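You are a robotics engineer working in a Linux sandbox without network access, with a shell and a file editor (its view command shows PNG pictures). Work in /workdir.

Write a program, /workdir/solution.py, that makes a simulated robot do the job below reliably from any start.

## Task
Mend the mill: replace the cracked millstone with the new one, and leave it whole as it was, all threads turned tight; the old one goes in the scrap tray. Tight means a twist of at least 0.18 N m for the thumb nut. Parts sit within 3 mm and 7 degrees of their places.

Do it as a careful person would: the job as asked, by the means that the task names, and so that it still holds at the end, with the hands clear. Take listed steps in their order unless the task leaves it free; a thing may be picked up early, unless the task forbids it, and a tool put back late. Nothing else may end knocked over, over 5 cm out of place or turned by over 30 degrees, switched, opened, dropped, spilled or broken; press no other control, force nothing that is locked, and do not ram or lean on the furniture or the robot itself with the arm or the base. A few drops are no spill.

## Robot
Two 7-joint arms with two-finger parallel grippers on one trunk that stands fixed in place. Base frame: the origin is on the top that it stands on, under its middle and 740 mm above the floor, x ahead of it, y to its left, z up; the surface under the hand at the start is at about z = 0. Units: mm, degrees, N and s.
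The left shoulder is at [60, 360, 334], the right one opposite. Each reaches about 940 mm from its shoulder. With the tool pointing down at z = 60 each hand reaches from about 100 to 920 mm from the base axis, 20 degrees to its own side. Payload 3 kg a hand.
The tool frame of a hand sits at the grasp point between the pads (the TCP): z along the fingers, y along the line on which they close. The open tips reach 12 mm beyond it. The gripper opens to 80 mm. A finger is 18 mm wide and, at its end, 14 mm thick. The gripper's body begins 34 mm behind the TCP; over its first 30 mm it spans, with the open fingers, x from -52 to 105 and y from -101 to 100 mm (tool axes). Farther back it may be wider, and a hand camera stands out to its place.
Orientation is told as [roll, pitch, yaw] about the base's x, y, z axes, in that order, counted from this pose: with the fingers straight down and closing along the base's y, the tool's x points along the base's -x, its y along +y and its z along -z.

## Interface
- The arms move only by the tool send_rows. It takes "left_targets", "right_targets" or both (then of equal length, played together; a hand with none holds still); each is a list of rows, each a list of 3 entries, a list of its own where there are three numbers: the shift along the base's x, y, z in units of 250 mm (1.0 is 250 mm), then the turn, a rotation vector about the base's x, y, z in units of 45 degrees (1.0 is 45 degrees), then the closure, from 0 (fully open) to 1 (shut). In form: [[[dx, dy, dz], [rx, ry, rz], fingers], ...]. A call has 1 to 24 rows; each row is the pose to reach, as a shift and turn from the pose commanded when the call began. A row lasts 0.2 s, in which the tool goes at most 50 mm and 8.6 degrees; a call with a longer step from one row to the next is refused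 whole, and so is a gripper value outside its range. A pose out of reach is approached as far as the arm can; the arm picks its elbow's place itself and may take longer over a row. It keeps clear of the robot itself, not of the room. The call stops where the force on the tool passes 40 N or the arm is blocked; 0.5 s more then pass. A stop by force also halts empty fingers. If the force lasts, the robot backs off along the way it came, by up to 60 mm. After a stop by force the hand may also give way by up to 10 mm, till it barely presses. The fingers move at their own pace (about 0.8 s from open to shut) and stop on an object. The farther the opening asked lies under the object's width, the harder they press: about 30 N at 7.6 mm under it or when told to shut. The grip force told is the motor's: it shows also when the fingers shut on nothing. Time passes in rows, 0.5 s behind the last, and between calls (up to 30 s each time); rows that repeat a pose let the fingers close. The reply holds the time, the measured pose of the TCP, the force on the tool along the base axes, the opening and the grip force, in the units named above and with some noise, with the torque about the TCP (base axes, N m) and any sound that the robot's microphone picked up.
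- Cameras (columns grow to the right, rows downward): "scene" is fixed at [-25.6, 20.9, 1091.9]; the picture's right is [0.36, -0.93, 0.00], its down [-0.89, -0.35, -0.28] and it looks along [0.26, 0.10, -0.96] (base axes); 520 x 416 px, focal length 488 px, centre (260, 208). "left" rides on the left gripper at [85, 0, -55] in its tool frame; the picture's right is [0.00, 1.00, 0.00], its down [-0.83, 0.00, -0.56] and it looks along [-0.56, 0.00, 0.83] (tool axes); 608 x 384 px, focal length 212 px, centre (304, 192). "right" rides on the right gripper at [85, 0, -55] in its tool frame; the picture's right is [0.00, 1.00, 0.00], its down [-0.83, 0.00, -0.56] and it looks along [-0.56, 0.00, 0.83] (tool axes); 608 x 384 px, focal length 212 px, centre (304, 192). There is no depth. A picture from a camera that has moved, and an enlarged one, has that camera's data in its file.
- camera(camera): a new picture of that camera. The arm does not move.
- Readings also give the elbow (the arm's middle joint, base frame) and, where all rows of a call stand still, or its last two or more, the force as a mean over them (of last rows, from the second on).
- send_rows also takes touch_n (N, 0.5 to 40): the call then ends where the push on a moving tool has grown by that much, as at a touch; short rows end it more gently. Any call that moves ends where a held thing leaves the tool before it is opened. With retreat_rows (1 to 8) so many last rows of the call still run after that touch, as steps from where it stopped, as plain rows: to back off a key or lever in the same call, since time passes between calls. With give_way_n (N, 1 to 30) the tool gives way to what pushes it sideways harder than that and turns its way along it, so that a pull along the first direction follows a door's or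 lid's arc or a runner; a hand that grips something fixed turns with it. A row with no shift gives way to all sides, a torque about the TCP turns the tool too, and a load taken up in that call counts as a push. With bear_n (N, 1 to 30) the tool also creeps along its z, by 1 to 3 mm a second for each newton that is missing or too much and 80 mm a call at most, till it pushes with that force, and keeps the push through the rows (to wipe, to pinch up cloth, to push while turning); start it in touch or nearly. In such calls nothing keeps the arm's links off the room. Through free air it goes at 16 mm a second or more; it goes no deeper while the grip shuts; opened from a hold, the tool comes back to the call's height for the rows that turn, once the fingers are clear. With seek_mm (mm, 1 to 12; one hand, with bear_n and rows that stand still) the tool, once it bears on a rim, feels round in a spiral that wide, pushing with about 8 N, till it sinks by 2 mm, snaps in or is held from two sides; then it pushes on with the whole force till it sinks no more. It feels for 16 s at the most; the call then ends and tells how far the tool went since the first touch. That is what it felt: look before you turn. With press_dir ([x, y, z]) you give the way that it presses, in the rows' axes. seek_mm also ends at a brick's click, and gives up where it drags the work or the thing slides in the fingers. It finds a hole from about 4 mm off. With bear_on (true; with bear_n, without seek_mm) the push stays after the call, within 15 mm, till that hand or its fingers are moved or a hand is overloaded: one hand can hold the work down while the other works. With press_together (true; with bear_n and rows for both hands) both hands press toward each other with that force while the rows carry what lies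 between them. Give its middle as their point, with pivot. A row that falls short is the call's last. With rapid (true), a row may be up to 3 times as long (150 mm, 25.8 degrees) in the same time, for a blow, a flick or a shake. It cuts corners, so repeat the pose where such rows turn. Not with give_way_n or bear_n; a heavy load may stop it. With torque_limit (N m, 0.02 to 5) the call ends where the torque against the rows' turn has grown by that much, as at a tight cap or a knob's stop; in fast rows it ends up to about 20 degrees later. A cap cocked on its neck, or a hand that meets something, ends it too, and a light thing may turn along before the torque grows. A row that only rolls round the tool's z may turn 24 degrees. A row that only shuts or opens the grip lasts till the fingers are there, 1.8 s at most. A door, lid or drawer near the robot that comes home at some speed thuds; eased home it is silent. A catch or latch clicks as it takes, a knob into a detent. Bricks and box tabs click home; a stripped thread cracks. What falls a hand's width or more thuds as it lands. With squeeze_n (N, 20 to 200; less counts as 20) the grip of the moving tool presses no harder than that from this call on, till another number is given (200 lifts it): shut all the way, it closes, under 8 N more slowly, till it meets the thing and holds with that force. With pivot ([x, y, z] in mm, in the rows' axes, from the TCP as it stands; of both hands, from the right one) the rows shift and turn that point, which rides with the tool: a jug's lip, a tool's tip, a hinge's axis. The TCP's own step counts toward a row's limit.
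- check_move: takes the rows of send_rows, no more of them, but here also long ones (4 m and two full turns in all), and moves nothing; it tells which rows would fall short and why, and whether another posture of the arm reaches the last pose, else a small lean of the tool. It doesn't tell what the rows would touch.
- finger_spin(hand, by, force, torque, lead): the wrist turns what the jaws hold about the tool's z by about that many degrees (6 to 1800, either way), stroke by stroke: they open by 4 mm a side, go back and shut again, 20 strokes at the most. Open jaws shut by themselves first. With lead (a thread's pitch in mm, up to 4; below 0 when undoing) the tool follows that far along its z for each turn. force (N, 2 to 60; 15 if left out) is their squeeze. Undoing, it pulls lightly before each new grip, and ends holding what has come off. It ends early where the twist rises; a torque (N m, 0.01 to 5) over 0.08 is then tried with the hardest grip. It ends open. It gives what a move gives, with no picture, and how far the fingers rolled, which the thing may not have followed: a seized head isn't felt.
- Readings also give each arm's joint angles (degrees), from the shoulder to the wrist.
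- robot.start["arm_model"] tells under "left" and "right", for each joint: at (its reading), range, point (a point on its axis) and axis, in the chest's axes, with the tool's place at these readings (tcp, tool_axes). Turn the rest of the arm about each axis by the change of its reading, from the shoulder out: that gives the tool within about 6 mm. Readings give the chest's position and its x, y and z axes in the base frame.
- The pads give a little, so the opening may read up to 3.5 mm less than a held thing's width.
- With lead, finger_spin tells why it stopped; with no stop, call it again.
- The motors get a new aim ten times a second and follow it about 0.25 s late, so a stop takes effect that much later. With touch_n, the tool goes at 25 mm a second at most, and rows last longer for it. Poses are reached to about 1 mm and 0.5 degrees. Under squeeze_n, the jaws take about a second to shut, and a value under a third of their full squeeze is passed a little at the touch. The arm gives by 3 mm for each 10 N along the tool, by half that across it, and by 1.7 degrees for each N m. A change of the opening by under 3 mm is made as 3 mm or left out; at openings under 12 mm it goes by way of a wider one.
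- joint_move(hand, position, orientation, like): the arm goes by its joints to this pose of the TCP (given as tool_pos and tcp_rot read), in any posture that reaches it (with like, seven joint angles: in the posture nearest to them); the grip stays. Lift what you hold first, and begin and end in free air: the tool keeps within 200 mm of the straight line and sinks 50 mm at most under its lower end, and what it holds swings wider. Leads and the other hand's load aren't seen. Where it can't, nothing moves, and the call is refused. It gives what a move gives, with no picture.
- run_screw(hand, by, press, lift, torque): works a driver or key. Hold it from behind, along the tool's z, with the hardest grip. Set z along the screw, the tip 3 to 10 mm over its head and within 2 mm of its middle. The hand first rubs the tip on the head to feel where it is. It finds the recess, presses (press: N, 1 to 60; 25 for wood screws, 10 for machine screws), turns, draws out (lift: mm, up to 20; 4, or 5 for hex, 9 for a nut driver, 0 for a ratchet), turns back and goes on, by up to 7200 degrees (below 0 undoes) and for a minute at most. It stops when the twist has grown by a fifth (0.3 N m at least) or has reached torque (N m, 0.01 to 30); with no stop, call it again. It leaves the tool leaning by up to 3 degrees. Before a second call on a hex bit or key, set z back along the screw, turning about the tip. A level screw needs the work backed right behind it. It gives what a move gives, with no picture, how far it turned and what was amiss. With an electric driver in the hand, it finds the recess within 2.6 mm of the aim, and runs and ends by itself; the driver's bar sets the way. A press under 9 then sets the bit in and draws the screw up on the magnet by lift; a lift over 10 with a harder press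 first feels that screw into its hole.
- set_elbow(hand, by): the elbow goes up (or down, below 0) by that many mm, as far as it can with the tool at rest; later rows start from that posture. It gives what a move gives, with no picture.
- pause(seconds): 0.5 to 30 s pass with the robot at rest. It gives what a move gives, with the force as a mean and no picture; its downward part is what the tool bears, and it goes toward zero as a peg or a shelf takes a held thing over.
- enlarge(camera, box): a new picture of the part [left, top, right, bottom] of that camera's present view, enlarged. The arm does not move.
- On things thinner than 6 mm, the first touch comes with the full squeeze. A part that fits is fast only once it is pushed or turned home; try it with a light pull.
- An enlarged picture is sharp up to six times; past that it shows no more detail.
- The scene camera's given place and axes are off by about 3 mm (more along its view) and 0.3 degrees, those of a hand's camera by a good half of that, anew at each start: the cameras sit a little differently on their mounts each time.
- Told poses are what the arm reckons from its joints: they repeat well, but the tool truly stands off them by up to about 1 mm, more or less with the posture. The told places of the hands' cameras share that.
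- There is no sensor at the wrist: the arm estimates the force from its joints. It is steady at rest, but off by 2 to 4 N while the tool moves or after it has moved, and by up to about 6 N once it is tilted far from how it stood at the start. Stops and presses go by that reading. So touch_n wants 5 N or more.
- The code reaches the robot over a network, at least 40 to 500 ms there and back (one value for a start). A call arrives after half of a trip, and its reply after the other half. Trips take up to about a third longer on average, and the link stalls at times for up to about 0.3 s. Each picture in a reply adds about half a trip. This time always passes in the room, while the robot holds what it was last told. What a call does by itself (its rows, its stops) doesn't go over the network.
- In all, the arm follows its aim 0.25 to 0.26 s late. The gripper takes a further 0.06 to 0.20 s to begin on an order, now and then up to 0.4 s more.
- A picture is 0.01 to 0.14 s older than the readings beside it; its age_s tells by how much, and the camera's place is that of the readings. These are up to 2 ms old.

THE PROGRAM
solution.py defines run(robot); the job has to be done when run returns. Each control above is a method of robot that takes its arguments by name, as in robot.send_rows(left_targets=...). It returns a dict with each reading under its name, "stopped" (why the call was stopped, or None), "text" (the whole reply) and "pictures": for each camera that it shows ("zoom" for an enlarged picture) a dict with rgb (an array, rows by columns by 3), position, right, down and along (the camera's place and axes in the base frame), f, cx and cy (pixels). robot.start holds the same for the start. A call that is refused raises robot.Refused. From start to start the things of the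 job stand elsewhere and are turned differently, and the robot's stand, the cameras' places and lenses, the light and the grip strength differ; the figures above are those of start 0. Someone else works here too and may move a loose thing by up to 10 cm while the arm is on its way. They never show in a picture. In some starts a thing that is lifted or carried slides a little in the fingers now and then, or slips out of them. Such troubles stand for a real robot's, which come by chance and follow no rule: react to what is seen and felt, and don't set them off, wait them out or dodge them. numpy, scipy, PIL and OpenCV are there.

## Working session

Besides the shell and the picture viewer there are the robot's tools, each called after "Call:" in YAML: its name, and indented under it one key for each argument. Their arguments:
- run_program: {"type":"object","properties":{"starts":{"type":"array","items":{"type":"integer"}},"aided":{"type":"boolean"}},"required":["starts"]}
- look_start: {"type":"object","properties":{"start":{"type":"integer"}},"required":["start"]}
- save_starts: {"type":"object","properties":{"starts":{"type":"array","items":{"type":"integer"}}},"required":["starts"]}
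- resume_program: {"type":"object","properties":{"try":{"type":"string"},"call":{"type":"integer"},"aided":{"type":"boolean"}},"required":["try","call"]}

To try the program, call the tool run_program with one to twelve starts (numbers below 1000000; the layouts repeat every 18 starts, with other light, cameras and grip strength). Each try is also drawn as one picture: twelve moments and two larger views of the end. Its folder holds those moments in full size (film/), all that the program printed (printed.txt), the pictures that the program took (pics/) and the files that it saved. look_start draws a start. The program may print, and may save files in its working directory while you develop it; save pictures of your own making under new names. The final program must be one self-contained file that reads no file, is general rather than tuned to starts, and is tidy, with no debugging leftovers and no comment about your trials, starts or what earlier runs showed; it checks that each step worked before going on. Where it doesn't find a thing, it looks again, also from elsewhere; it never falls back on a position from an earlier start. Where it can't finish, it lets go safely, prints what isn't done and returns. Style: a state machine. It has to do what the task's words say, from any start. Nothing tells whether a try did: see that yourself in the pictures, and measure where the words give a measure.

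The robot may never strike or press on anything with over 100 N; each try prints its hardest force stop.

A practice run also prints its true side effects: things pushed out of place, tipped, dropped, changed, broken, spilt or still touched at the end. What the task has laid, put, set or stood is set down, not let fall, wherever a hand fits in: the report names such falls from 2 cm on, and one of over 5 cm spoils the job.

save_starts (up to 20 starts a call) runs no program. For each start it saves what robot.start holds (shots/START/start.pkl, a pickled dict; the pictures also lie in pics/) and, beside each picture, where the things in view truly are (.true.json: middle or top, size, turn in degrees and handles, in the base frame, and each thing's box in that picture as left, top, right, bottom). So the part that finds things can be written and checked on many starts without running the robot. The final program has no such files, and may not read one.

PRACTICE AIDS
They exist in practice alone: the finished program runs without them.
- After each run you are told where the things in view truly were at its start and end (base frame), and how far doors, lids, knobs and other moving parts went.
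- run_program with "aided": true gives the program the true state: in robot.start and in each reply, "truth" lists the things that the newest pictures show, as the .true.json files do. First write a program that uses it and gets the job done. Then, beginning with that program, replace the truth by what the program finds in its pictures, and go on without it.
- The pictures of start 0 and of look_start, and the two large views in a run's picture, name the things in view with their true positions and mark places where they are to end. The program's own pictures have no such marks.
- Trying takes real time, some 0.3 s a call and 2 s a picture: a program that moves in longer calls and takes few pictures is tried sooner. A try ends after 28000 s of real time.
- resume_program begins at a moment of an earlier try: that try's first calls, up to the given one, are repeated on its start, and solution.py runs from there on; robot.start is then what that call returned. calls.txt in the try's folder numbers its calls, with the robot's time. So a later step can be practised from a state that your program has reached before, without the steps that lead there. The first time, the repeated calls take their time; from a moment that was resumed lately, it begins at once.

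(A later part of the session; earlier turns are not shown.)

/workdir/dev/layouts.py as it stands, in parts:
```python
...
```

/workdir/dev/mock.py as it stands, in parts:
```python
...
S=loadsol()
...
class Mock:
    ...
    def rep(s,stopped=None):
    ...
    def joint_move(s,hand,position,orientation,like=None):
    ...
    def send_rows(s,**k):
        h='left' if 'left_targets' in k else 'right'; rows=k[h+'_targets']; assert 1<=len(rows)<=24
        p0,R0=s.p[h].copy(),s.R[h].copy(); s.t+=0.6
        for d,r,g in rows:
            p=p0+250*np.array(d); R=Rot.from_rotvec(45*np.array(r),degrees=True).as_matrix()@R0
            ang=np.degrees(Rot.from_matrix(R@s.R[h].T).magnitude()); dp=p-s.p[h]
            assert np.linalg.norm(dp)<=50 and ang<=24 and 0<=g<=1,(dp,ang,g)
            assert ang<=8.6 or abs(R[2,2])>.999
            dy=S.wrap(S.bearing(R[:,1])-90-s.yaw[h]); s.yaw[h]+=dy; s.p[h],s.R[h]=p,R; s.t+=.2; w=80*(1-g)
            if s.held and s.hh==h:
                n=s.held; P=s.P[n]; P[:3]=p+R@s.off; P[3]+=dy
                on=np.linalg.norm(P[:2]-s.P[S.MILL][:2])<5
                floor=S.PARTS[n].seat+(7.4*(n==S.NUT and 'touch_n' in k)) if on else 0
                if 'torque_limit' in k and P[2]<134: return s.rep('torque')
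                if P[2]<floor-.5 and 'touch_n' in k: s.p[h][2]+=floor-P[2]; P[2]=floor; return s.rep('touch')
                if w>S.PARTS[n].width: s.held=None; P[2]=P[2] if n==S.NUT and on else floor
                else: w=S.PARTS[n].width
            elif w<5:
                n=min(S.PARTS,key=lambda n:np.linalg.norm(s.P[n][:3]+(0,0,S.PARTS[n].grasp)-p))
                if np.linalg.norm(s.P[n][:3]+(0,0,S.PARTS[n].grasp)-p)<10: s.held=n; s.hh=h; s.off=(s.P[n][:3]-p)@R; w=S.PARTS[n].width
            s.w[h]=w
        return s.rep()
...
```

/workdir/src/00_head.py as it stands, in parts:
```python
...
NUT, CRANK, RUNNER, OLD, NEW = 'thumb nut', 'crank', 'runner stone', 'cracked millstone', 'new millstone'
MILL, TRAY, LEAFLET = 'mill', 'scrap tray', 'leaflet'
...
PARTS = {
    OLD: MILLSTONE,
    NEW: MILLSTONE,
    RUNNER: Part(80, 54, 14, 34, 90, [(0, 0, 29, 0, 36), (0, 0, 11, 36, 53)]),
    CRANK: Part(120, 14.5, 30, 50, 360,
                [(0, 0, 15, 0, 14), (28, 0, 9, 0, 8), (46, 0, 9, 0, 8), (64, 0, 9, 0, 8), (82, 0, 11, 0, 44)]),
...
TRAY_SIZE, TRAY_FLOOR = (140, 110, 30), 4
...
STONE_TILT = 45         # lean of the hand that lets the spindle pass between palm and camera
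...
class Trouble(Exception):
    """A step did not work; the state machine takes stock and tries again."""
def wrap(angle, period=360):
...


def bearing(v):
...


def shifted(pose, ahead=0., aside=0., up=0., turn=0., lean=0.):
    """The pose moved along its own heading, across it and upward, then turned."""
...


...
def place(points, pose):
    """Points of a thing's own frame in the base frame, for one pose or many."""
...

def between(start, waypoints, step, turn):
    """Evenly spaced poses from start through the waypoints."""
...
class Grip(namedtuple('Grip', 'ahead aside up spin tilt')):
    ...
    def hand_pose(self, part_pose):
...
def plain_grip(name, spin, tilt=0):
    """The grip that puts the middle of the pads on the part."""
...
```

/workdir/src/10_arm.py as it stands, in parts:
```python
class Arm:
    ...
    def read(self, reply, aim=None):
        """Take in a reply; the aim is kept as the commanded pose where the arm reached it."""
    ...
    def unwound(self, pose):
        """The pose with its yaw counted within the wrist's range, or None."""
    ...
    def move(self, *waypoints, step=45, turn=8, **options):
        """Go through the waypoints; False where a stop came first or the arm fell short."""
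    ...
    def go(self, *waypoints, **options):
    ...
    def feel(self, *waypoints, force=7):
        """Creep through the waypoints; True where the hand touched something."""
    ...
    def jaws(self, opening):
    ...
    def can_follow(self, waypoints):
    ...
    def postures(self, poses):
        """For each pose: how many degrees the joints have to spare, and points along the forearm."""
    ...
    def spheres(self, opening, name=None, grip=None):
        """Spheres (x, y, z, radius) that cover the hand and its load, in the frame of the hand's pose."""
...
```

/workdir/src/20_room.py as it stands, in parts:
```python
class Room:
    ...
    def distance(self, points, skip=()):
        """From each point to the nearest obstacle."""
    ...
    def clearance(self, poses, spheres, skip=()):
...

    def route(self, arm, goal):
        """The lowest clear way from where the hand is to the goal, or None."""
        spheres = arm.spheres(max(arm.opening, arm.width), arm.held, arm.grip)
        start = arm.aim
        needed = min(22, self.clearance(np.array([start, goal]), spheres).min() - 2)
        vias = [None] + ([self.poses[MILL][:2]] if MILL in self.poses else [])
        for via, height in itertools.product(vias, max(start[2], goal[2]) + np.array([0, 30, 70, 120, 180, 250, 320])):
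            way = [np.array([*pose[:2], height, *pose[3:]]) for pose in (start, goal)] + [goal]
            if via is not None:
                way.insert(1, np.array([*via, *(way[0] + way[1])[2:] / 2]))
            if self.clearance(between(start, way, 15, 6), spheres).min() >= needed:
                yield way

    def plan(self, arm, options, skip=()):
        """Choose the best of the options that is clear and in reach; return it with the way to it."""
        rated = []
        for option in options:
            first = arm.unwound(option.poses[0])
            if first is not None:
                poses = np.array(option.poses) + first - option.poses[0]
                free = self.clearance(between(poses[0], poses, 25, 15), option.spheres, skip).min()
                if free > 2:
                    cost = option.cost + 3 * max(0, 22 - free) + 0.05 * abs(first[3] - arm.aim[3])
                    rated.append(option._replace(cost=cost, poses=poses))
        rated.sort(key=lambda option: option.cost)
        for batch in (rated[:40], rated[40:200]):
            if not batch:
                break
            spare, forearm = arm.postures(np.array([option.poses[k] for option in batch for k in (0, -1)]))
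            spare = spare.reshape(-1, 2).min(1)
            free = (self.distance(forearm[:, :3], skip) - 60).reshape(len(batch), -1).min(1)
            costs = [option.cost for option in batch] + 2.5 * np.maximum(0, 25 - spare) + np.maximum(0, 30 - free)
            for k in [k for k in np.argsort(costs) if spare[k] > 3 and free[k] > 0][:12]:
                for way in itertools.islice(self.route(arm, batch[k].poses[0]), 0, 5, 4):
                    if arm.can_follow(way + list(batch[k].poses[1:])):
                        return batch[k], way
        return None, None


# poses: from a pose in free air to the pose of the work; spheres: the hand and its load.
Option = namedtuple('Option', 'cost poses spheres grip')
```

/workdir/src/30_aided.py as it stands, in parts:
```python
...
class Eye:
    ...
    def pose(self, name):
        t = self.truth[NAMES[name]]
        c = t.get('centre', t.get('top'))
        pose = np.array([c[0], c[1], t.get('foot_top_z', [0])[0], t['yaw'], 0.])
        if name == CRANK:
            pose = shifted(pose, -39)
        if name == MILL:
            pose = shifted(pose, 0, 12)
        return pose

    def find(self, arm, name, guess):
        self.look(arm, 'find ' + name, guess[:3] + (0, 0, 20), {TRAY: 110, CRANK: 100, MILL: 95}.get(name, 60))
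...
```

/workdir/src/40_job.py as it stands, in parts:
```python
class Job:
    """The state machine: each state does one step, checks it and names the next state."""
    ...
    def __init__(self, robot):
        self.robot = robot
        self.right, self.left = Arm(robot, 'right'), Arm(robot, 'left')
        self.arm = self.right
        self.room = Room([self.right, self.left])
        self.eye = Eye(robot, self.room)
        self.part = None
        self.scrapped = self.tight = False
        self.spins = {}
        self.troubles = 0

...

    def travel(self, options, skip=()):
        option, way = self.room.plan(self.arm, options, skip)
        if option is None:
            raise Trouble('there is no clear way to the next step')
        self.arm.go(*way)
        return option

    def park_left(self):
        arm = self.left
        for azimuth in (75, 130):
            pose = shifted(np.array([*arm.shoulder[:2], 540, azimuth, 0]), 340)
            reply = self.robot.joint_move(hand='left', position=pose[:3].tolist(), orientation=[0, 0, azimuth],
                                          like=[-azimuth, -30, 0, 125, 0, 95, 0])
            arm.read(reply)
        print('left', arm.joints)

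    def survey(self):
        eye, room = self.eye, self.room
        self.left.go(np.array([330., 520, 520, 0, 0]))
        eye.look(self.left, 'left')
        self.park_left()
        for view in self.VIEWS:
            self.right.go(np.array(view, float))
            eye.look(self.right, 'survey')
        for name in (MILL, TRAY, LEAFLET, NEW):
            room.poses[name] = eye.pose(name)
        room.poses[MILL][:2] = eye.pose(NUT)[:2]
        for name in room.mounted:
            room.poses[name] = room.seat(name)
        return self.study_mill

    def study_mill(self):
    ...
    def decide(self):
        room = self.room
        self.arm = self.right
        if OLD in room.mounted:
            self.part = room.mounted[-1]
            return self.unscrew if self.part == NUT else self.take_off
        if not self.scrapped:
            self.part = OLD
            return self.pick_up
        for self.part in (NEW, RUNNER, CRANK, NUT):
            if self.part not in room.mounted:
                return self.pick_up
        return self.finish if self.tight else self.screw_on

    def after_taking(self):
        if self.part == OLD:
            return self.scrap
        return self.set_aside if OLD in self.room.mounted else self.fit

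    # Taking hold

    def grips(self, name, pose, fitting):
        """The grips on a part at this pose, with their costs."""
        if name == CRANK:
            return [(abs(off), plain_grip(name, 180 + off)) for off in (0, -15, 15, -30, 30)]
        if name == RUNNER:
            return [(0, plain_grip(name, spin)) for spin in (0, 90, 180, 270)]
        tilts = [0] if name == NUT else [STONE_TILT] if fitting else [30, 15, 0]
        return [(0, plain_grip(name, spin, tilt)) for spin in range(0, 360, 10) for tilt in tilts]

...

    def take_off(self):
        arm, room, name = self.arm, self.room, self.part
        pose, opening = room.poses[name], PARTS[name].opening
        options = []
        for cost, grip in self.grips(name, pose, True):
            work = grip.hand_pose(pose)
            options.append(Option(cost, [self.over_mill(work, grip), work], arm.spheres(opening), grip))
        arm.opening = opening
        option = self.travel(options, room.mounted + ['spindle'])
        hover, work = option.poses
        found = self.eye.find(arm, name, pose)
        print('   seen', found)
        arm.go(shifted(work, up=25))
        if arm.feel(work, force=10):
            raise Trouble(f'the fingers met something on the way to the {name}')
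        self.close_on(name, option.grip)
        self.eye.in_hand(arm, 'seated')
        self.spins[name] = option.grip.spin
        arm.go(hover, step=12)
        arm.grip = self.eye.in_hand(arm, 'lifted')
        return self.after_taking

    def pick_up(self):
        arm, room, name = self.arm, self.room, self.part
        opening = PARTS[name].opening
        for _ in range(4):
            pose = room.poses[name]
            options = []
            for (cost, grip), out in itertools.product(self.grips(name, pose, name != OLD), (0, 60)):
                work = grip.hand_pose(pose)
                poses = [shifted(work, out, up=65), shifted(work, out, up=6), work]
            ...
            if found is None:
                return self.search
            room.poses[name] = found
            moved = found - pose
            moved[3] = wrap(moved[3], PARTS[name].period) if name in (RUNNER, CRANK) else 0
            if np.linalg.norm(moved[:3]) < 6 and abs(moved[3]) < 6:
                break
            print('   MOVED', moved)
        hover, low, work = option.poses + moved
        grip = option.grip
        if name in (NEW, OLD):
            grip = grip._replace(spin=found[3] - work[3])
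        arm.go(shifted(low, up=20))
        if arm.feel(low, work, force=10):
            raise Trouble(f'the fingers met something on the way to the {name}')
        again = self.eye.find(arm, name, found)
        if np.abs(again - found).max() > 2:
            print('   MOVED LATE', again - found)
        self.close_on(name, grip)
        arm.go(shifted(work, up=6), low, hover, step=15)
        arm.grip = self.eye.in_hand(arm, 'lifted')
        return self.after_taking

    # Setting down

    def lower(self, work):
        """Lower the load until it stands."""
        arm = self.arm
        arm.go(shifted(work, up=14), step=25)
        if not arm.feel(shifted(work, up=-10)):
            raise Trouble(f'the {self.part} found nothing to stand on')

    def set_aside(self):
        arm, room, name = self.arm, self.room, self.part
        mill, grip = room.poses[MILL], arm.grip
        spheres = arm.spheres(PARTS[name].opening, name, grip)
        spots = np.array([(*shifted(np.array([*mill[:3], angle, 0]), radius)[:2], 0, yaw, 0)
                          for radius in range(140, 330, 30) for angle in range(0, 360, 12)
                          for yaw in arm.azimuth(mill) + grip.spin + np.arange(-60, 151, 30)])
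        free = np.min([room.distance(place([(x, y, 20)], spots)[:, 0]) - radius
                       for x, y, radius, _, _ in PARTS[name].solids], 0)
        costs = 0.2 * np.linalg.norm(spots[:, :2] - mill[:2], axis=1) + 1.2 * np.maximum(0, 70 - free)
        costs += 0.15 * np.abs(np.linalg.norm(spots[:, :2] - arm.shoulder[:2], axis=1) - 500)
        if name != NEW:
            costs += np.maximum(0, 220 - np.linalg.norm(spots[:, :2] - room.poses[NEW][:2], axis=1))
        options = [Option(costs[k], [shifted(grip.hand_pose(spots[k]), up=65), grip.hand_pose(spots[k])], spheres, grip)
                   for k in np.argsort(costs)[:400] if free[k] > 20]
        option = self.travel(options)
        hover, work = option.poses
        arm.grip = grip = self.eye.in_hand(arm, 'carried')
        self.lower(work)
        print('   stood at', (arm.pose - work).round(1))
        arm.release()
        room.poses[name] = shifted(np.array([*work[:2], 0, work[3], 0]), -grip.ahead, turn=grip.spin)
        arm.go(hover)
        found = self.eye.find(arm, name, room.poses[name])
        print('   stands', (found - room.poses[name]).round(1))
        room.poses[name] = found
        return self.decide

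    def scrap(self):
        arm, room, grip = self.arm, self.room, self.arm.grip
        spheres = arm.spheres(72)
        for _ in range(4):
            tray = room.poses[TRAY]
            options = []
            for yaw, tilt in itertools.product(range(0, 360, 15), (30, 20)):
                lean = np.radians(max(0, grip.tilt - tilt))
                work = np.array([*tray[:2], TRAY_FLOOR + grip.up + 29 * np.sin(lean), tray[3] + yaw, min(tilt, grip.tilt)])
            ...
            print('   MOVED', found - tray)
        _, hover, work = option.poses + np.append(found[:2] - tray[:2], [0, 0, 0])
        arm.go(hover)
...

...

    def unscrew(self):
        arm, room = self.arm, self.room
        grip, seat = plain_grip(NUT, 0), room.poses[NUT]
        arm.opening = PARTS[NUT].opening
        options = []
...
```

```bash
cd /workdir; sed -i "s/floor=S.PARTS\[n\].seat+(7.4\*(n==S.NUT and 'touch_n' in k)) if on else 0/floor=S.PARTS[n].seat+(7.4*(n==S.NUT and 'touch_n' in k)) if on else 11*(n==S.OLD)/" dev/mock.py; python dev/mock.py $(seq 0 17) 2>&1 | grep -E "=====|Trouble|DONE|Error|range|^decide|^fit|^scrap|line" | cut -c1-100 | awk '/^decide/{printf "%s ", substr($0,index($0,"["));next} /^(fit|scrap)/{next} {print}' | tr -s ' ' | cut -c1-330
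```

```text
===== 0
[360. 100. 215. 156.9 -0. ] range -38.10260234490244 241.89739765509756
[445. -47.2 86. -3.1 0. ] [164.4 141.6 79.5 26.9 -0. ] [526.3 64.7 119. -3.1 0. ] [243. -90. 108. 35. 30.] [361.4 97.6 200. -60. 45. ] [360. 100. 222. 0. -0.] [360. 100. 200. 90. -0.] range -38.10260234490244 241.89739765509756
DONE 0 290 210 1.6
===== 1
[260. 150. 215. 168.5 -0. ] range -26.38967781040246 253.61032218959753
[373.8 23.7 86. 8.6 -0. ] [470.3 -2.8 79.5 98.6 -0. ] [146.7 67.7 119. 98.6 -0. ] [ 259. -119. 108. 30. 30.] Trouble: there is no clear way to the next step [ 259. -119. 108. 30. 30.] 
[370. 60. 430. -0. 34.] Trouble: there is no clear way to the next step [370. 60. 430. -0. 34.] 
[370. 60. 430. -0. 34.] Trouble: there is no clear way to the next step [370. 60. 430. -0. 34.] 
[370. 60. 430. -0. 34.] Trouble: there is no clear way to the next step [370. 60. 430. -0. 34.] 
DONE 1 155 121 1.7
===== 2
[310. 150. 215. 163.9 -0. ] range -31.12279575189983 248.87720424810016
[395. 2.8 86. 93.9 -0. ] [484. -43.2 79.5 93.9 -0. ] [154.7 80.9 119. 93.9 -0. ] [156. -96. 108. 16. 30.] [312.4 148.6 200. -30. 45. ] [310. 150. 222. 90. -0.] [310. 150. 200. 90. -0.] range -31.12279575189983 248.87720424810016
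DONE 2 293 210 2.0
===== 3
[325. 99. 215. 160. -0.] range -35.00900795507734 244.99099204492268
[158.7 134.3 86. 30. -0. ] [ 470. -152.1 79.5 60. -0. ] [307.2 268.1 119. 60. -0. ] [251. -70. 112.8 93. 20. ] Trouble: there is no clear way to the next step [251. -70. 112.8 93. 20. ] 
[370. 60. 430. 0. 34.] Trouble: there is no clear way to the next step [370. 60. 430. 0. 34.] 
[370. 60. 430. 0. 34.] Trouble: there is no clear way to the next step [370. 60. 430. 0. 34.] 
[370. 60. 430. 0. 34.] Trouble: there is no clear way to the next step [370. 60. 430. 0. 34.] 
DONE 3 157 121 1.9
===== 4
[360. 0. 215. 150.2 -0. ] range -44.813399667872744 235.18660033212726
[530. 0. 86. 50.2 -0. ] [ 597.5 -105.8 79.5 80.2 -0. ] [164.4 -41.6 119. 80.2 -0. ] [ 437. -177. 112.8 12. 20. ] [362.7 1. 200. 20. 45. ] [360. -0. 222. 90. -0.] [360. 0. 200. 90. -0.] range -44.813399667872744 235.18660033212726
DONE 4 293 210 2.4
===== 5
[360. 0. 215. 150.2 -0. ] range -44.797745082983 235.202254917017
[497.5 -99.9 86. 20.2 -0. ] [ 534. -193.2 79.5 110.2 -0. ] [164.4 41.6 119. 80.2 -0. ] [ 374. -234. 108. 48. 30.] [358.6 2.4 200. 120. 45. ] [360. 0. 222. 90. -0.] [360. 0. 200. 90. -0.] range -44.797745082983 235.202254917017
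DONE 5 292 210 2.7
===== 6
[210. 200. 215. 174.9 -0. ] range -19.992522468898827 260.0074775311012
[343.8 51.4 86. 15. -0. ] [157.5 38.3 79.5 75. -0. ] [468.9 11.9 119. 75. -0. ] [ 272. -111. 108. 16. 30.] Trouble: there is no clear way to the next step [ 272. -111. 108. 16. 30.] 
[370. 60. 430. 0. 34.] Trouble: there is no clear way to the next step [370. 60. 430. 0. 34.] 
[370. 60. 430. 0. 34.] Trouble: there is no clear way to the next step [370. 60. 430. 0. 34.] 
[370. 60. 430. 0. 34.] Trouble: there is no clear way to the next step [370. 60. 430. 0. 34.] 
DONE 6 156 121 2.3
===== 7
[310. 50. 215. 158.8 -0. ] range -36.3769794253119 243.6230205746881
[447.5 -49.9 86. 88.6 -0. ] [127.3 131.3 79.5 88.6 -0. ] [ 504. -165.5 119. 88.6 -0. ] [ 268. -128. 108. -11. 30.] [307.8 51.8 200. 140. 45. ] [310. 50. 222. 90. -0.] [310. 50. 200. 90. -0.] range -36.3769794253119 243.6230205746881
DONE 7 294 210 3.2
===== 8
[2.600e+02 2.000e+02 2.150e+02 1.702e+02 1.000e-01] range -24.65965608526281 255.3403439147372
[397.5 100.1 86. 10.3 -0. ] [430. 200. 79.5 160.3 -0. ] [494.6 29.5 119. 190.3 0. ] [353. -88. 112.8 43. 20. ] Trouble: there is no clear way to the next step [353. -88. 112.8 43. 20. ] 
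[370. 60. 430. -0. 34.] Trouble: there is no clear way to the next step [370. 60. 430. -0. 34.] 
[370. 60. 430. -0. 34.] Trouble: there is no clear way to the next step [370. 60. 430. -0. 34.] 
[370. 60. 430. -0. 34.] Trouble: there is no clear way to the next step [370. 60. 430. -0. 34.] 
DONE 8 159 121 2.6
===== 9
[360. 0. 215. 150.2 -0. ] range -44.797745082983 235.202254917017
[497.5 -99.9 86. 20.2 -0. ] [530. 0. 79.5 140.2 -0. ] [ 490. -225.2 119. 170.2 -0. ] [ 300. -200. 108. 30. 30.] [357.2 0.5 200. 170. 45. ] [360. 0. 222. 180. -0.] [360. 0. 200. 90. -0.] range -44.797745082983 235.202254917017
DONE 9 297 211 3.5
===== 10
[325. 99. 215. 160. -0.] range -34.9848804673658 245.0151195326342
[158.7 134.3 86. 30. -0. ] [ 455. -126.2 79.5 30. -0. ] [307.2 268.1 119. 30. -0. ] [ 164. -135. 108. 67. 30.] [327. 101. 200. 45. 45.] [325. 99. 222. 45. -0.] [325. 99. 200. 45. -0.] range -34.9848804673658 245.0151195326342
DONE 10 287 210 3.9
===== 11
[ 2.190e+02 -7.000e+00 2.150e+02 1.656e+02 -1.000e-01] range -29.247988791206666 250.75201120879333
[401.7 -88.3 86. 35.8 -0. ] [ 453.6 -177.5 79.5 35.8 -0. ] [364. 244.1 119. 35.8 -0. ] Trouble: there is no clear way to the next step [221.3 -5.4 200. 35. 45. ] 
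Trouble: there is no clear way to the next step [221.3 -5.4 230. 35. 45. ] 
Trouble: there is no clear way to the next step [221.3 -5.4 230. 35. 45. ] 
Trouble: there is no clear way to the next step [221.3 -5.4 230. 35. 45. ] 
DONE 11 142 101 2.3
===== 12
[310. 50. 215. 158.6 -0. ] range -36.36281701505034 243.63718298494967
[447.5 -49.9 86. 88.6 -0. ] [547.5 -55.8 79.5 88.6 -0. ] [172.5 -49.9 119. 88.6 -0. ] [ 361. -248. 108. 21. 30.] [310.5 52.8 200. 80. 45. ] [310. 50. 222. 90. -0.] [310. 50. 200. 90. -0.] range -36.36281701505034 243.63718298494967
DONE 12 291 210 4.2
===== 13
[255. 28. 215. 163.3 -0. ] range -31.69485294752738 248.30514705247262
[ 99.7 97.1 86. 213.3 0. ] [ 307.5 -133.7 79.5 63.3 -0. ] [489.6 198.5 119. 33.3 -0. ] [101. -99. 108. 13. 30.] [257.6 29.2 200. 25. 45. ] [255. 28. 222. 45. -0.] [255. 28. 200. 45. -0.] range -31.69485294752738 248.30514705247262
DONE 13 302 213 4.5
===== 14
[260. 150. 215. 168.4 -0. ] range -26.41888666593482 253.58111333406518
[421.8 32.4 86. 8.6 -0. ] [430. 150. 79.5 158.6 -0. ] [474.1 -87.8 119. 188.6 0. ] [258. -25. 112.8 131. 20. ] [257.3 151. 200. 160. 45. ] [260. 150. 222. 180. -0.] [260. 150. 200. 90. -0.] range -26.41888666593482 253.58111333406518
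DONE 14 295 210 5.1
===== 15
[310. 150. 215. 163.9 -0. ] range -31.09135670634052 248.90864329365948
[395. 2.8 86. 93.9 -0. ] [465.3 80.9 79.5 123.9 -0. ] [ 455. -101.1 119. 93.9 -0. ] [194. -96. 108. 113. 30.] Trouble: there is no clear way to the next step [194. -96. 108. 113. 30.] 
[370. 60. 430. -0. 34.] Trouble: there is no clear way to the next step [370. 60. 430. -0. 34.] 
[370. 60. 430. -0. 34.] Trouble: there is no clear way to the next step [370. 60. 430. -0. 34.] 
[370. 60. 430. -0. 34.] Trouble: there is no clear way to the next step [370. 60. 430. -0. 34.] 
DONE 15 158 121 3.7
===== 16
[310. 150. 215. 163.9 -0. ] range -31.095978679182224 248.90402132081778
[143.7 114.7 86. 63.9 -0. ] [524.1 -87.8 79.5 93.9 -0. ] [257.5 311.7 119. 123.9 0. ] [201. -86. 108. 28. 30.] [311.8 147.8 200. -50. 45. ] [310. 150. 222. 90. -0.] [310. 150. 200. 90. -0.] range -31.095978679182224 248.90402132081778
DONE 16 294 211 5.6
===== 17
[360. 100. 215. 156.9 -0. ] range -38.10830163034407 241.89169836965593
[445. -47.2 86. -3.1 0. ] [515.3 30.9 79.5 116.9 -0. ] [ 505. -151.1 119. 86.9 -0. ] [ 300. -200. 108. 30. 30.] [357.2 100.5 200. 170. 45. ] [360. 100. 222. 90. -0.] [360. 100. 200. 90. -0.] range -38.10830163034407 241.89169836965593
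DONE 17 294 211 5.7
```

```bash
cd /workdir; cat > dev/dbg1.py <<'E'
import sys; sys.path.insert(0,'/workdir/dev')
from mock import *
os.chdir('/tmp')
np.set_printoptions(precision=0,suppress=True,linewidth=200)
for n in map(int,sys.argv[1:]):
    m=Mock(n); j=S.Job(m); room=j.room
    for k in (S.MILL,S.TRAY,S.LEAFLET,S.NEW): room.poses[k]=m.P[k]
    room.mounted=[]
    print('==',n,m.P[S.NEW],m.P[S.MILL])
    for arm in (j.right,j.left):
      for tilt in (45,30,15,0):
        yaws=np.arange(-180,180,15.); P=[]
        for y in yaws:
            g=S.plain_grip(S.NEW,m.P[S.NEW][3]-y,tilt); w=g.hand_pose(m.P[S.NEW]); u=arm.unwound(w); P.append(w if u is None else u)
        P=np.array(P); fr=room.clearance(P,arm.spheres(74),[S.NEW]); sp,fa=arm.postures(P); ff=(room.distance(fa[:,:3],[S.NEW])-60).min(1)
        print(arm.hand,tilt,' '.join(f'{y:.0f}:{a:.0f}/{b:.0f}/{c:.0f}' for y,a,b,c in zip(yaws,fr,sp,ff) if a>0 and (b>0 or tilt==45 and arm.side>0)))
E
python dev/dbg1.py 1 3 6 8 15
```

```text
== 1 [275. 295.   0. -44.   0.] [260. 150.   0. -90.   0.]
right 45 15:15/8/58 30:32/-1/57 45:41/-1/56 60:52/-1/59 75:36/-1/66 90:23/-1/28 105:12/-1/-9 120:13/-1/-33
right 30 15:5/36/70 30:28/26/69 45:41/13/66 105:21/19/27 120:23/31/13
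right 15 -135:10/51/-4 -120:8/50/-11 -105:2/47/-11 -90:1/40/-5 -75:6/28/4 -60:14/28/28 30:16/42/66 45:28/41/74 60:22/40/78 75:20/40/79 90:19/40/71 105:21/41/63 120:27/43/58 135:21/44/58
right 0 -150:3/48/31 -135:24/47/31 -120:24/45/31 -105:20/42/32 -90:20/36/34 -75:23/25/36 -60:28/16/48 -45:8/27/54 30:3/48/33 45:7/48/32 120:4/48/32 135:8/48/32
left 45 15:15/19/96 30:32/17/89 45:41/14/80 60:52/12/70 75:36/9/60 90:23/7/50 105:12/4/40
left 30 15:5/9/57 30:28/8/54 45:41/7/51 60:45/7/48 75:34/6/45 90:25/5/43 105:21/4/39 120:23/3/35
left 15 -135:10/7/48 -120:8/7/48 -105:2/6/46 -90:1/5/44 -75:6/5/41 -60:14/4/39 30:16/3/36 45:28/4/40 60:22/5/44 75:20/7/49 90:19/8/53 105:21/8/53 120:27/8/52
left 0 120:4/1/34
== 3 [ 436.   79.    0. -119.    0.] [ 325.   99.    0. -135.    0.]
right 45 
right 30 
right 15 -15:0/60/77
right 0 
left 45 
left 30 
left 15 -15:0/43/63
left 0 
== 6 [ 285.  279.    0. -176.    0.] [210. 200.   0. -90.   0.]
right 45 45:4/-1/44 60:5/-1/65 75:10/-1/50 90:3/-1/40
right 30 0:2/42/60 15:12/38/57 30:24/33/62 45:19/23/74 60:16/16/73 75:15/14/64 90:4/20/62
right 15 0:1/47/51 15:13/46/58 30:16/44/62 45:8/43/64 60:14/42/63 75:15/42/60 90:4/43/54
right 0 
left 45 45:4/16/63 60:5/13/75 75:10/10/65 90:3/8/55
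left 30 0:2/12/68 15:12/11/65 30:24/10/61 45:19/9/58 60:16/8/54 75:15/7/51 90:4/7/49
left 15 0:1/3/35 15:13/4/39 30:16/5/42 45:8/6/45 60:14/7/49 75:15/9/56 90:4/10/60
left 0 
== 8 [158. 193.   0.  56.   0.] [260. 200.   0. -90.   0.]
right 45 -150:8/51/-20
right 30 -150:5/50/12
right 15 -180:1/53/26 -150:2/47/33
right 0 
left 45 -150:8/6/50
left 30 -150:5/2/33
left 15 -180:1/1/30 -150:2/3/34
left 0 
== 15 [218. 188.   0. -90.   0.] [310. 150.   0. -90.   0.]
right 45 -180:3/58/8
right 30 165:7/60/37
right 15 135:11/61/68 150:1/58/64 165:1/56/63
right 0 
left 45 -180:3/2/34
left 30 
left 15 165:1/4/44
left 0 
```

```bash
cd /workdir; cat > dev/dbg2.py <<'E'
import sys; sys.path.insert(0,'/workdir/dev')
from mock import *
os.chdir('/tmp')
np.set_printoptions(precision=0,suppress=True,linewidth=200)
for n in map(int,sys.argv[1:]):
    m=Mock(n); j=S.Job(m); room=j.room
    for k in (S.MILL,S.TRAY,S.LEAFLET,S.NEW): room.poses[k]=m.P[k]
    room.mounted=[]
    arm=j.right; print('==',n,m.P[S.NEW],m.P[S.MILL],m.P[S.LEAFLET])
    for tilt in (45,15):
        for y in np.arange(-180,180,15.):
            g=S.plain_grip(S.NEW,m.P[S.NEW][3]-y,tilt); w=g.hand_pose(m.P[S.NEW]); sp=arm.spheres(72)
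            pts=S.place(sp[:,:3],w); d=room.distance(pts,[S.NEW])-sp[:,3]; k=d.argmin()
            if d[k]>-15: print(tilt,y,round(d[k]),sp[k],pts[k])
E
python dev/dbg2.py 3 8 15
```

```text
== 3 [ 436.   79.    0. -119.    0.] [ 325.   99.    0. -135.    0.] [ 672.  251.    0. -122.    0.]
45 -75.0 -5 [  0. -43.  -5.  10.] [394.  69.  13.]
15 -135.0 -13 [  0. -50.  24.  13.] [396. 109.  40.]
15 -30.0 -10 [ 0. 76. 82. 28.] [493. 134.  96.]
15 -15.0 0 [  0.   0. 180.  50.] [482.  67. 190.]
15 0.0 -5 [  0.   0. 180.  50.] [484.  79. 190.]
15 15.0 -8 [37.  0. 61. 22.] [487.  93.  66.]
15 30.0 -12 [37.  0. 61. 22.] [482. 105.  66.]
15 45.0 -8 [ 0. 85. 52. 19.] [386. 149.  67.]
15 60.0 -12 [ 0. 64. 52. 19.] [388. 123.  67.]
15 135.0 -14 [37.  0. 61. 22.] [399. 116.  66.]
== 8 [158. 193.   0.  56.   0.] [260. 200.   0. -90.   0.] [471. 583.   0. -95.   0.]
45 -165.0 -5 [  0. -76.  82.  28.] [ 80. 251.  74.]
45 -150.0 8 [  0. -85.  52.  19.] [ 81. 247.  53.]
45 -135.0 -1 [ 0. 43. -5. 10.] [189. 163.  13.]
45 -120.0 -8 [ 0. 43. -5. 10.] [196. 172.  13.]
15 -180.0 1 [ 0.  0. 52. 19.] [144. 193.  67.]
15 -165.0 -2 [  0. -76.  82.  28.] [117. 261.  96.]
15 -150.0 2 [ 0.  0. 52. 19.] [145. 186.  67.]
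15 -135.0 0 [ 0. 43. -5. 10.] [189. 163.  12.]
15 -120.0 -12 [ 0. 85. 52. 19.] [224. 138.  67.]
15 135.0 -7 [  0. -21.  52.  19.] [163. 218.  67.]
15 150.0 -4 [  0. -21.  52.  19.] [156. 219.  67.]
15 165.0 0 [  0. -21.  52.  19.] [149. 217.  67.]
== 15 [218. 188.   0. -90.   0.] [310. 150.   0. -90.   0.] [ 440.  484.    0. -105.    0.]
45 -180.0 3 [ 0. 50. 24. 13.] [198. 138.  33.]
45 -165.0 -6 [ 0. 50. 24. 13.] [212. 135.  33.]
45 -150.0 -8 [ 0. 50. 24. 13.] [226. 135.  33.]
45 165.0 -8 [  0.   0. 225.  50.] [ 62. 230. 176.]
15 -180.0 -9 [ 0. 50. 24. 13.] [211. 138.  40.]
15 -165.0 -15 [ 0. 50. 24. 13.] [224. 138.  40.]
15 -150.0 -15 [ 0. 50. 24. 13.] [237. 141.  40.]
15 105.0 -11 [  0. -85.  52.  19.] [296. 224.  67.]
15 120.0 0 [  0. -43.  -5.  10.] [255. 209.  12.]
15 135.0 11 [  0. -43.  -5.  10.] [249. 218.  12.]
15 150.0 1 [-93.   0.  66.  25.] [280. 152. 104.]
15 165.0 1 [-93.   0.  66.  25.] [287. 169. 104.]
```

```bash
cd /workdir; cat > dev/dbg3.py <<'E'
import sys; sys.path.insert(0,'/workdir/dev')
from mock import *
os.chdir('/tmp')
np.set_printoptions(precision=0,suppress=True,linewidth=200)
for n in map(int,sys.argv[1:]):
    m=Mock(n); j=S.Job(m); room=j.room
    for k in (S.MILL,S.TRAY,S.LEAFLET,S.NEW): room.poses[k]=m.P[k]
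    room.mounted=[]; tray=m.P[S.TRAY]
    print('==',n,m.P[S.TRAY],m.P[S.MILL])
    for arm in (j.right,j.left):
     for off in (0,-30,30):
      for tilt in (38,30,20):
        yaws=np.arange(-180,180,15.); P=[]
        for y in yaws:
            w=np.array([*S.shifted(tray,off)[:2],20.5+29*np.sin(np.radians(45-tilt)),y,tilt]); u=arm.unwound(w); P.append(w if u is None else u)
        P=np.array(P); fr=room.clearance(P,arm.spheres(72),[S.NEW]); sp,fa=arm.postures(P); ff=(room.distance(fa[:,:3],[S.NEW])-60).min(1)
        print(arm.hand,off,tilt,' '.join(f'{y:.0f}:{a:.0f}/{b:.0f}/{c:.0f}' for y,a,b,c in zip(yaws,fr,sp,ff) if a>-3 and (b>0 or arm.side>0)))
E
python dev/dbg3.py 11 13
```

```text
== 11 [ 118. -210.    0. -108.    0.] [ 219.   -7.    0. -135.    0.]
right 0 38 0:-1/-1/28 15:-3/2/31 30:-2/3/35 105:-2/4/38 120:-3/3/35 135:-2/2/31
right 0 30 0:-1/-1/27 15:10/-1/27 30:4/-1/27 45:-1/-1/27 60:-3/-1/27 75:-3/-1/27 90:-2/-1/27 105:1/-1/27 120:7/-1/27 135:3/-1/27
right 0 20 15:14/-1/27 30:5/-1/27 105:2/-1/28 120:10/-1/27
right -30 38 
right -30 30 45:-1/3/34 60:-3/4/35 75:-3/4/36 90:-2/4/36 105:-2/3/35
right -30 20 -75:-2/-1/27 30:-2/-1/27 45:2/-1/27 60:-1/-1/27 75:-2/-1/27 90:-0/-1/27 105:4/-1/27
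right 30 38 
right 30 30 
right 30 20 
left 0 38 0:-1/58/87 15:-3/58/80 30:-2/54/73 120:-3/7/-62 135:-2/50/-21
left 0 30 0:-1/60/65 15:10/56/56 30:4/53/43 45:-1/47/30 60:-3/35/22 75:-3/12/-11 90:-2/9/8 105:1/11/-16 120:7/17/-45 135:3/43/-6
left 0 20 15:14/55/23 30:5/50/6 105:2/30/28 120:10/34/12
left -30 38 
left -30 30 45:-1/45/36 60:-3/27/36 75:-3/8/-35 90:-2/6/-2 105:-2/8/-5
left -30 20 -75:-2/61/42 30:-2/48/16 45:2/47/-2 60:-1/40/-22 75:-2/36/9 90:-0/26/13 105:4/25/28
left 30 38 
left 30 30 
left 30 20 
== 13 [ 101.  -99.    0. -107.    0.] [ 255.   28.    0. -135.    0.]
right 0 38 -75:-2/-1/-27 -60:-3/5/43 -45:-2/7/50 -30:-0/9/56 -15:1/11/62 0:-1/13/70 15:-3/15/79 30:-2/17/83
right 0 30 -180:1/9/33 -120:-3/-1/10 -105:-3/-1/-10 -90:-2/-1/-7 -75:0/-1/-18 -60:6/7/49 -45:10/8/51 -30:10/8/53 -15:10/9/55 0:11/10/58 15:10/11/63 30:4/13/69
right 0 20 -180:10/8/50 -165:-2/8/52 -120:-1/-1/20 -105:-2/-1/19 -90:-1/-1/19 -75:4/-1/21 -60:10/11/29 -45:14/10/33 -30:13/9/40 -15:12/8/47 0:13/7/48 15:16/7/48 30:7/8/49 90:-1/9/55 105:-1/9/54
right -30 38 -75:-2/-1/-27
right -30 30 -105:-3/-1/-3 -90:-2/-1/-2 -75:0/-1/-17 45:-2/19/60
right -30 20 -105:-3/-1/22 -90:-1/-1/22 -75:2/-1/23 30:-2/12/52 105:1/14/40
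right 30 38 
right 30 30 -135:-1/-1/21 -120:-3/-1/4 -75:-1/-1/-41 45:-3/9/56 75:-3/11/51 90:-2/11/42
right 30 20 -150:-2/4/37 -135:2/-1/32 -120:-1/-1/17 -105:-2/-1/15 -90:-1/-1/16 -75:4/-1/18 45:0/3/35 60:-1/4/35 75:-2/4/36 90:-1/4/37 105:2/4/38
left 0 38 -75:-2/61/35 -60:-3/59/50 -45:-2/55/62 -30:-0/51/71 -15:1/46/76 0:-1/42/73 15:-3/38/64 30:-2/36/45
left 0 30 -180:1/38/-30 -120:-3/51/-11 -105:-3/53/1 -90:-2/54/14 -75:0/53/27 -60:6/52/39 -45:10/49/49 -30:10/46/55 -15:10/42/55 0:11/39/49 15:10/36/39 30:4/34/20
left 0 20 -180:10/36/-6 -165:-2/38/-11 -120:-1/44/-2 -105:-2/45/7 -90:-1/45/15 -75:4/45/23 -60:10/44/29 -45:14/42/32 -30:13/40/32 -15:12/38/28 0:13/36/22 15:16/34/11 30:7/33/-6 90:-1/13/41 105:-1/14/21
left -30 38 -75:-2/55/39
left -30 30 -105:-3/47/8 -90:-2/48/21 -75:0/48/34 45:-2/32/14
left -30 20 -105:-3/39/10 -90:-1/40/18 -75:2/40/25 30:-2/29/-3 105:1/11/36
left 30 38 
left 30 30 -135:-1/54/-27 -120:-3/57/-16 -75:-1/60/24 45:-3/38/5
left 30 20 -150:-2/45/-15 -135:2/48/-12 -120:-1/49/-7 -105:-2/51/-0 -90:-1/51/8 -75:4/51/16 45:0/37/-27 60:-1/37/27 75:-2/18/38 90:-1/16/30 105:2/18/7
```

```bash
cd /workdir; python - <<'E'
import re
s=open('src/20_room.py').read()
a=s.index('    def plan(self'); b=s.index('# poses: from a pose')
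s=s[:a]+'''    def rank(self, arm, options, skip=(), least=2):
        """The options that are clear and within the arm's reach, the best first."""
        clear = []
        for option in options:
            first = arm.unwound(option.poses[0])
            if first is not None:
                poses = np.array(option.poses) + first - option.poses[0]
                free = self.clearance(between(poses[0], poses, 25, 15), option.spheres, skip).min()
                if free > least:
                    cost = option.cost + 3 * max(0, 22 - free) + 0.05 * abs(first[3] - arm.aim[3])
                    clear.append(option._replace(cost=cost, poses=poses))
        clear = sorted(clear, key=lambda option: option.cost)[:160]
        if not clear:
            return []
        spare, forearm = arm.postures(np.array([option.poses[k] for option in clear for k in (0, -1)]))
        spare = spare.reshape(-1, 2).min(1)
        free = (self.distance(forearm[:, :3], skip) - 60).reshape(len(clear), -1).min(1)
        costs = [option.cost for option in clear] + 2.5 * np.maximum(0, 25 - spare) + np.maximum(0, 30 - free)
        return [clear[k]._replace(cost=costs[k]) for k in np.argsort(costs) if spare[k] > least + 2 and free[k] > least]


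'''+s[b:]
s=s.replace('''    def route(self, arm, goal):
        """The lowest clear way from where the hand is to the goal, or None."""''','''    def routes(self, arm, goal):
        """The clear ways from where the hand is to the goal, the lowest first."""''')
open('src/20_room.py','w').write(s)

s=open('src/40_job.py').read()
a=s.index('    def travel(self'); b=s.index('    def survey(self')
s=s[:a]+'''    def travel(self, options, skip=()):
        """Go to the first pose of the best option that the arm can follow to its end."""
        arm = self.arm
        for option in self.room.rank(arm, options, skip)[:12]:
            for way in itertools.islice(self.room.routes(arm, option.poses[0]), 0, 5, 4):
                if arm.can_follow(way + list(option.poses[1:])):
                    arm.go(*way)
                    return option
            print('   cannot', option.poses.round().tolist())
        raise Trouble('there is no clear way to the next step')

    def swing_left(self, *azimuths):
        """Turn the left arm about its base."""
        arm = self.left
        for azimuth in azimuths:
            pose = shifted(np.array([*arm.shoulder[:2], 540, azimuth, 0]), 340)
            arm.read(self.robot.joint_move(hand='left', position=pose[:3].tolist(), orientation=[0, 0, azimuth],
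                                           like=[-azimuth, -30, 0, 125, 0, 95, 0]))
        print('left', arm.joints)

    def use(self, arm):
        """Put the working arm out of the way where the other one has to take over."""
        if arm is self.arm:
            return
        idle = self.arm
        spots = [shifted(np.array([*idle.shoulder[:2], 500, azimuth, 0]), 340) for azimuth in range(10, 50, 10)]
        self.travel([Option(spot[3], [spot], idle.spheres(80), None) for spot in spots])
        self.swing_left(*((75, 20) if arm is self.left else (75, 130)))
        self.arm = arm

'''+s[b:]
s=s.replace("self.park_left()","self.swing_left(75, 130)")
s=s.replace("        self.arm = self.right\n        if OLD in room.mounted:\n","        if OLD in room.mounted:\n")
s=s.replace('''        if self.part == OLD:
            return self.scrap
        return self.set_aside if OLD in self.room.mounted else self.fit
''','''        if self.arm is not self.bearer() or not self.fitting:
            return self.set_aside
        if self.part == OLD:
            return self.scrap
        return self.set_aside if OLD in self.room.mounted else self.fit

    def bearer(self):
        """The arm that takes the part to its place."""
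        if self.part == OLD and not self.room.rank(self.right, self.tray_options(plain_grip(OLD, 0, STONE_TILT)), least=4):
            return self.left
        return self.right
''')
s=s.replace('''        if name == CRANK:
            return [(abs(off), plain_grip(name, 180 + off)) for off in (0, -15, 15, -30, 30)]
        if name == RUNNER:
            return [(0, plain_grip(name, spin)) for spin in (0, 90, 180, 270)]
        tilts = [0] if name == NUT else [STONE_TILT] if fitting else [30, 15, 0]
        return [(0, plain_grip(name, spin, tilt)) for spin in range(0, 360, 10) for tilt in tilts]
''','''        spins = {CRANK: np.add.outer([180] if fitting else [0, 180], [0, -15, 15, -30, 30]).ravel(),
                 RUNNER: range(0, 360, 90)}.get(name, range(0, 360, 10))
        tilts = [STONE_TILT] if name == NEW and fitting or name == OLD and OLD in self.room.mounted else [0]
        if name == OLD not in self.room.mounted or not fitting:
            tilts = [0, 15, 30]
        return [(tilt / 5 + (abs(wrap(spin, 180)) if name == CRANK else 0), plain_grip(name, spin, tilt))
                for spin in spins for tilt in tilts]
''').replace("def grips(self, name, pose, fitting)","def grips(self, name, fitting)").replace("self.grips(name, pose, True)","self.grips(name, True)")
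a=s.index('    def pick_up(self'); b=s.index('        hover, low, work = option.poses + moved')
s=s[:a]+'''    def pick_options(self, name, fitting):
        room, opening = self.room, PARTS[name].opening
        options = []
        for (cost, grip), out in itertools.product(self.grips(name, fitting), (0, 60)):
            work = grip.hand_pose(room.poses[name])
            poses = [shifted(work, out, up=65), shifted(work, out, up=6), work]
            hand = self.arm.spheres(opening)
            load = self.arm.spheres(opening, name, grip)[len(hand):]
            free = room.clearance(between(work, poses[::-1], 8, 8), load, [name])
            if free.min() >= min(6, free[0]) and free[-5:].min() >= 6:
                options.append(Option(cost + out / 6 + 40 * (grip.spin != self.spins.get(name, grip.spin)), poses, hand, grip))
        return options

    def pick_up(self):
        room, name = self.room, self.part
        bearer = self.bearer()
        other = self.left if bearer is self.right else self.right
        for arm, self.fitting in ((bearer, True), (bearer, False), (other, False)):
            options = self.pick_options(name, self.fitting)
            if room.rank(arm, options, [name], least=7):
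                break
        else:
            return self.slide
        self.use(arm)
        arm.opening = PARTS[name].opening
        option = self.travel(options, [name])
        pose = room.poses[name]
        found = self.eye.find(arm, name, pose)
        if found is None:
            return self.search
        room.poses[name] = found
        moved = found - pose
        moved[3] = wrap(moved[3], PARTS[name].period) if name in (RUNNER, CRANK) else 0
        if np.linalg.norm(moved[:3]) > 6 or abs(moved[3]) > 6:
            print('   MOVED', moved)
            return self.pick_up
'''+s[b:]
s=s.replace('''    # Setting down
''','''    def slide(self):
        """Draw a stone that no grip can reach into the open, with the shut fingertips on its top."""
        room, name = self.room, self.part
        pose, arm = room.poses[name], self.right
        ends = np.array([shifted(np.append(pose[:3], [angle, 0]), length) for angle in range(0, 360, 10) for length in (50, 90, 130)])
        ends[:, 3] = pose[3]
        rim = np.array([(29 * np.cos(a), 29 * np.sin(a), 8, 0) for a in np.radians(range(0, 360, 20))])
        least = min(5, room.clearance(pose, rim, [name]) - 0.5)
        costs = self.spot_costs(name, ends)
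        ends = [(costs[k], ends[k]) for k in np.argsort(costs)
                if room.clearance(between(pose, [ends[k]], 10, 1), rim, [name]).min() >= least][:8]
        outward = bearing(pose - room.poses[MILL])
        options = []
        for (cost, end), off, yaw in itertools.product(ends, (0, 16), range(0, 360, 20)):
            press = shifted(np.array([*pose[:2], pose[2] + 29, outward, 0]), off, turn=yaw)
            options.append(Option(cost + off, [shifted(press, up=65), press, press + end - pose], arm.spheres(0), None))
        self.use(arm if room.rank(arm, options, [name]) else self.left)
        arm = self.arm
        arm.opening = 80
        hover, press, end = self.travel(options, [name]).poses
        found = self.eye.find(arm, name, pose)
        if found is None:
            return self.search
        room.poses[name] = found
        if np.linalg.norm(found[:2] - pose[:2]) < 5:
            arm.jaws(0)
            arm.go(shifted(press, up=14))
            if not arm.feel(shifted(press, up=-8)) or arm.pose[2] > press[2] + 4:
                raise Trouble(f'the fingertips did not come to rest on the {name}')
            print('   pressing', (arm.pose - press).round(1))
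            arm.move(arm.aim + end - press, step=10, bear_n=10)
            print('   slid', (arm.pose - end).round(1), arm.stopped)
            arm.go(shifted(arm.aim, up=65))
            arm.jaws(80)
            room.poses[name] = self.eye.find(arm, name, found + end - press)
            print('   lies', (room.poses[name] - (found + end - press)).round(1))
        return self.pick_up

    # Setting down

    def spot_costs(self, name, spots):
        """How ill each place on the table suits the part."""
        room = self.room
        free = np.min([room.distance(place([(x, y, 20)], spots)[:, 0], [name]) - radius
                       for x, y, radius, _, _ in PARTS[name].solids], 0)

        def away(pose):
            return np.linalg.norm(spots[:, :2] - pose[:2], axis=1)

        costs = 0.2 * away(room.poses[MILL]) + 1.2 * np.maximum(0, 70 - free) + 1e3 * (free < 20)
        costs += (0.4 if name in (OLD, NEW) else 0.15) * np.abs(away(self.bearer().shoulder) - 480)
        if name != NEW and NEW not in room.mounted:
            costs += np.maximum(0, 220 - away(room.poses[NEW]))
        return costs + 1e3 * (away(room.poses[TRAY]) < 90)
''')
a=s.index("        free = np.min([room.distance(place([(x, y, 20)], spots)[:, 0]) - radius"); b=s.index("        options = [Option(costs[k], [shifted(grip")
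s=s[:a]+"        costs = self.spot_costs(name, spots)\n"+s[b:]
s=s.replace("for k in np.argsort(costs)[:400] if free[k] > 20]","for k in np.argsort(costs)[:600] if costs[k] < 1e3]")
a=s.index("    def scrap(self"); b=s.index("        _, hover, work = option.poses + np.append")
s=s[:a]+'''    def tray_options(self, grip):
        tray, options = self.room.poses[TRAY], []
        for yaw, lean in itertools.product(range(0, 360, 15), (15, 25) if grip.tilt > 35 else (0,)):
            height = TRAY_FLOOR + grip.up + 29 * np.sin(np.radians(lean))
            work = np.array([*tray[:2], height, tray[3] + yaw, grip.tilt - lean])
            options.append(Option(lean, [shifted(work, 70, up=110), shifted(work, up=60), work], self.arm.spheres(72), grip))
        return options

    def scrap(self):
        arm, room = self.arm, self.room
        tray = room.poses[TRAY]
        option = self.travel(self.tray_options(arm.grip))
        room.poses[TRAY] = found = self.eye.find(arm, TRAY, tray)
        if np.linalg.norm(found[:2] - tray[:2]) > 6:
            print('   MOVED', found - tray)
            return self.after_taking
'''+s[b:]
s=s.replace('''    def take_off(self):
''','''    def take_off(self):
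        self.use(self.right)
        self.fitting = True
''').replace('''    def unscrew(self):
''','''    def unscrew(self):
        self.use(self.right)
        self.fitting = True
''')
open('src/40_job.py','w').write(s)
s=open('dev/mock.py').read()
s=s.replace('''            elif w<5:
''','''            elif w<5 and s.w[h]<5 and np.linalg.norm(s.P[S.NEW][:3]+(0,0,29)-p+dp)<19:
                if p[2]<28.5 and 'touch_n' in k: s.p[h][2]=29; return s.rep('touch')
                if 'bear_n' in k: s.P[S.NEW][:2]+=dp[:2]
            elif w<5:
''')
open('dev/mock.py','w').write(s)
E
./build.sh 00_head.py 10_arm.py 20_room.py 30_aided.py 40_job.py
python dev/mock.py $(seq 0 17) 2>&1 | grep -E "=====|Trouble|DONE|Error|^slide|^set_aside (new|cr.*mill)|line|lies|^left|^pick_up (new|cra.*mill)" | cut -c1-100 | tr -s ' ' | cut -c1-330 | grep -v "^left.*]$" | tr '\n' ' ' | sed 's/=====/\n/g; s/left \[[0-9. ]*//g'
```

```text
Still running in the background as job /tmp/bash_jobs.1000/5f06f9db84bb (pid 2419).
```

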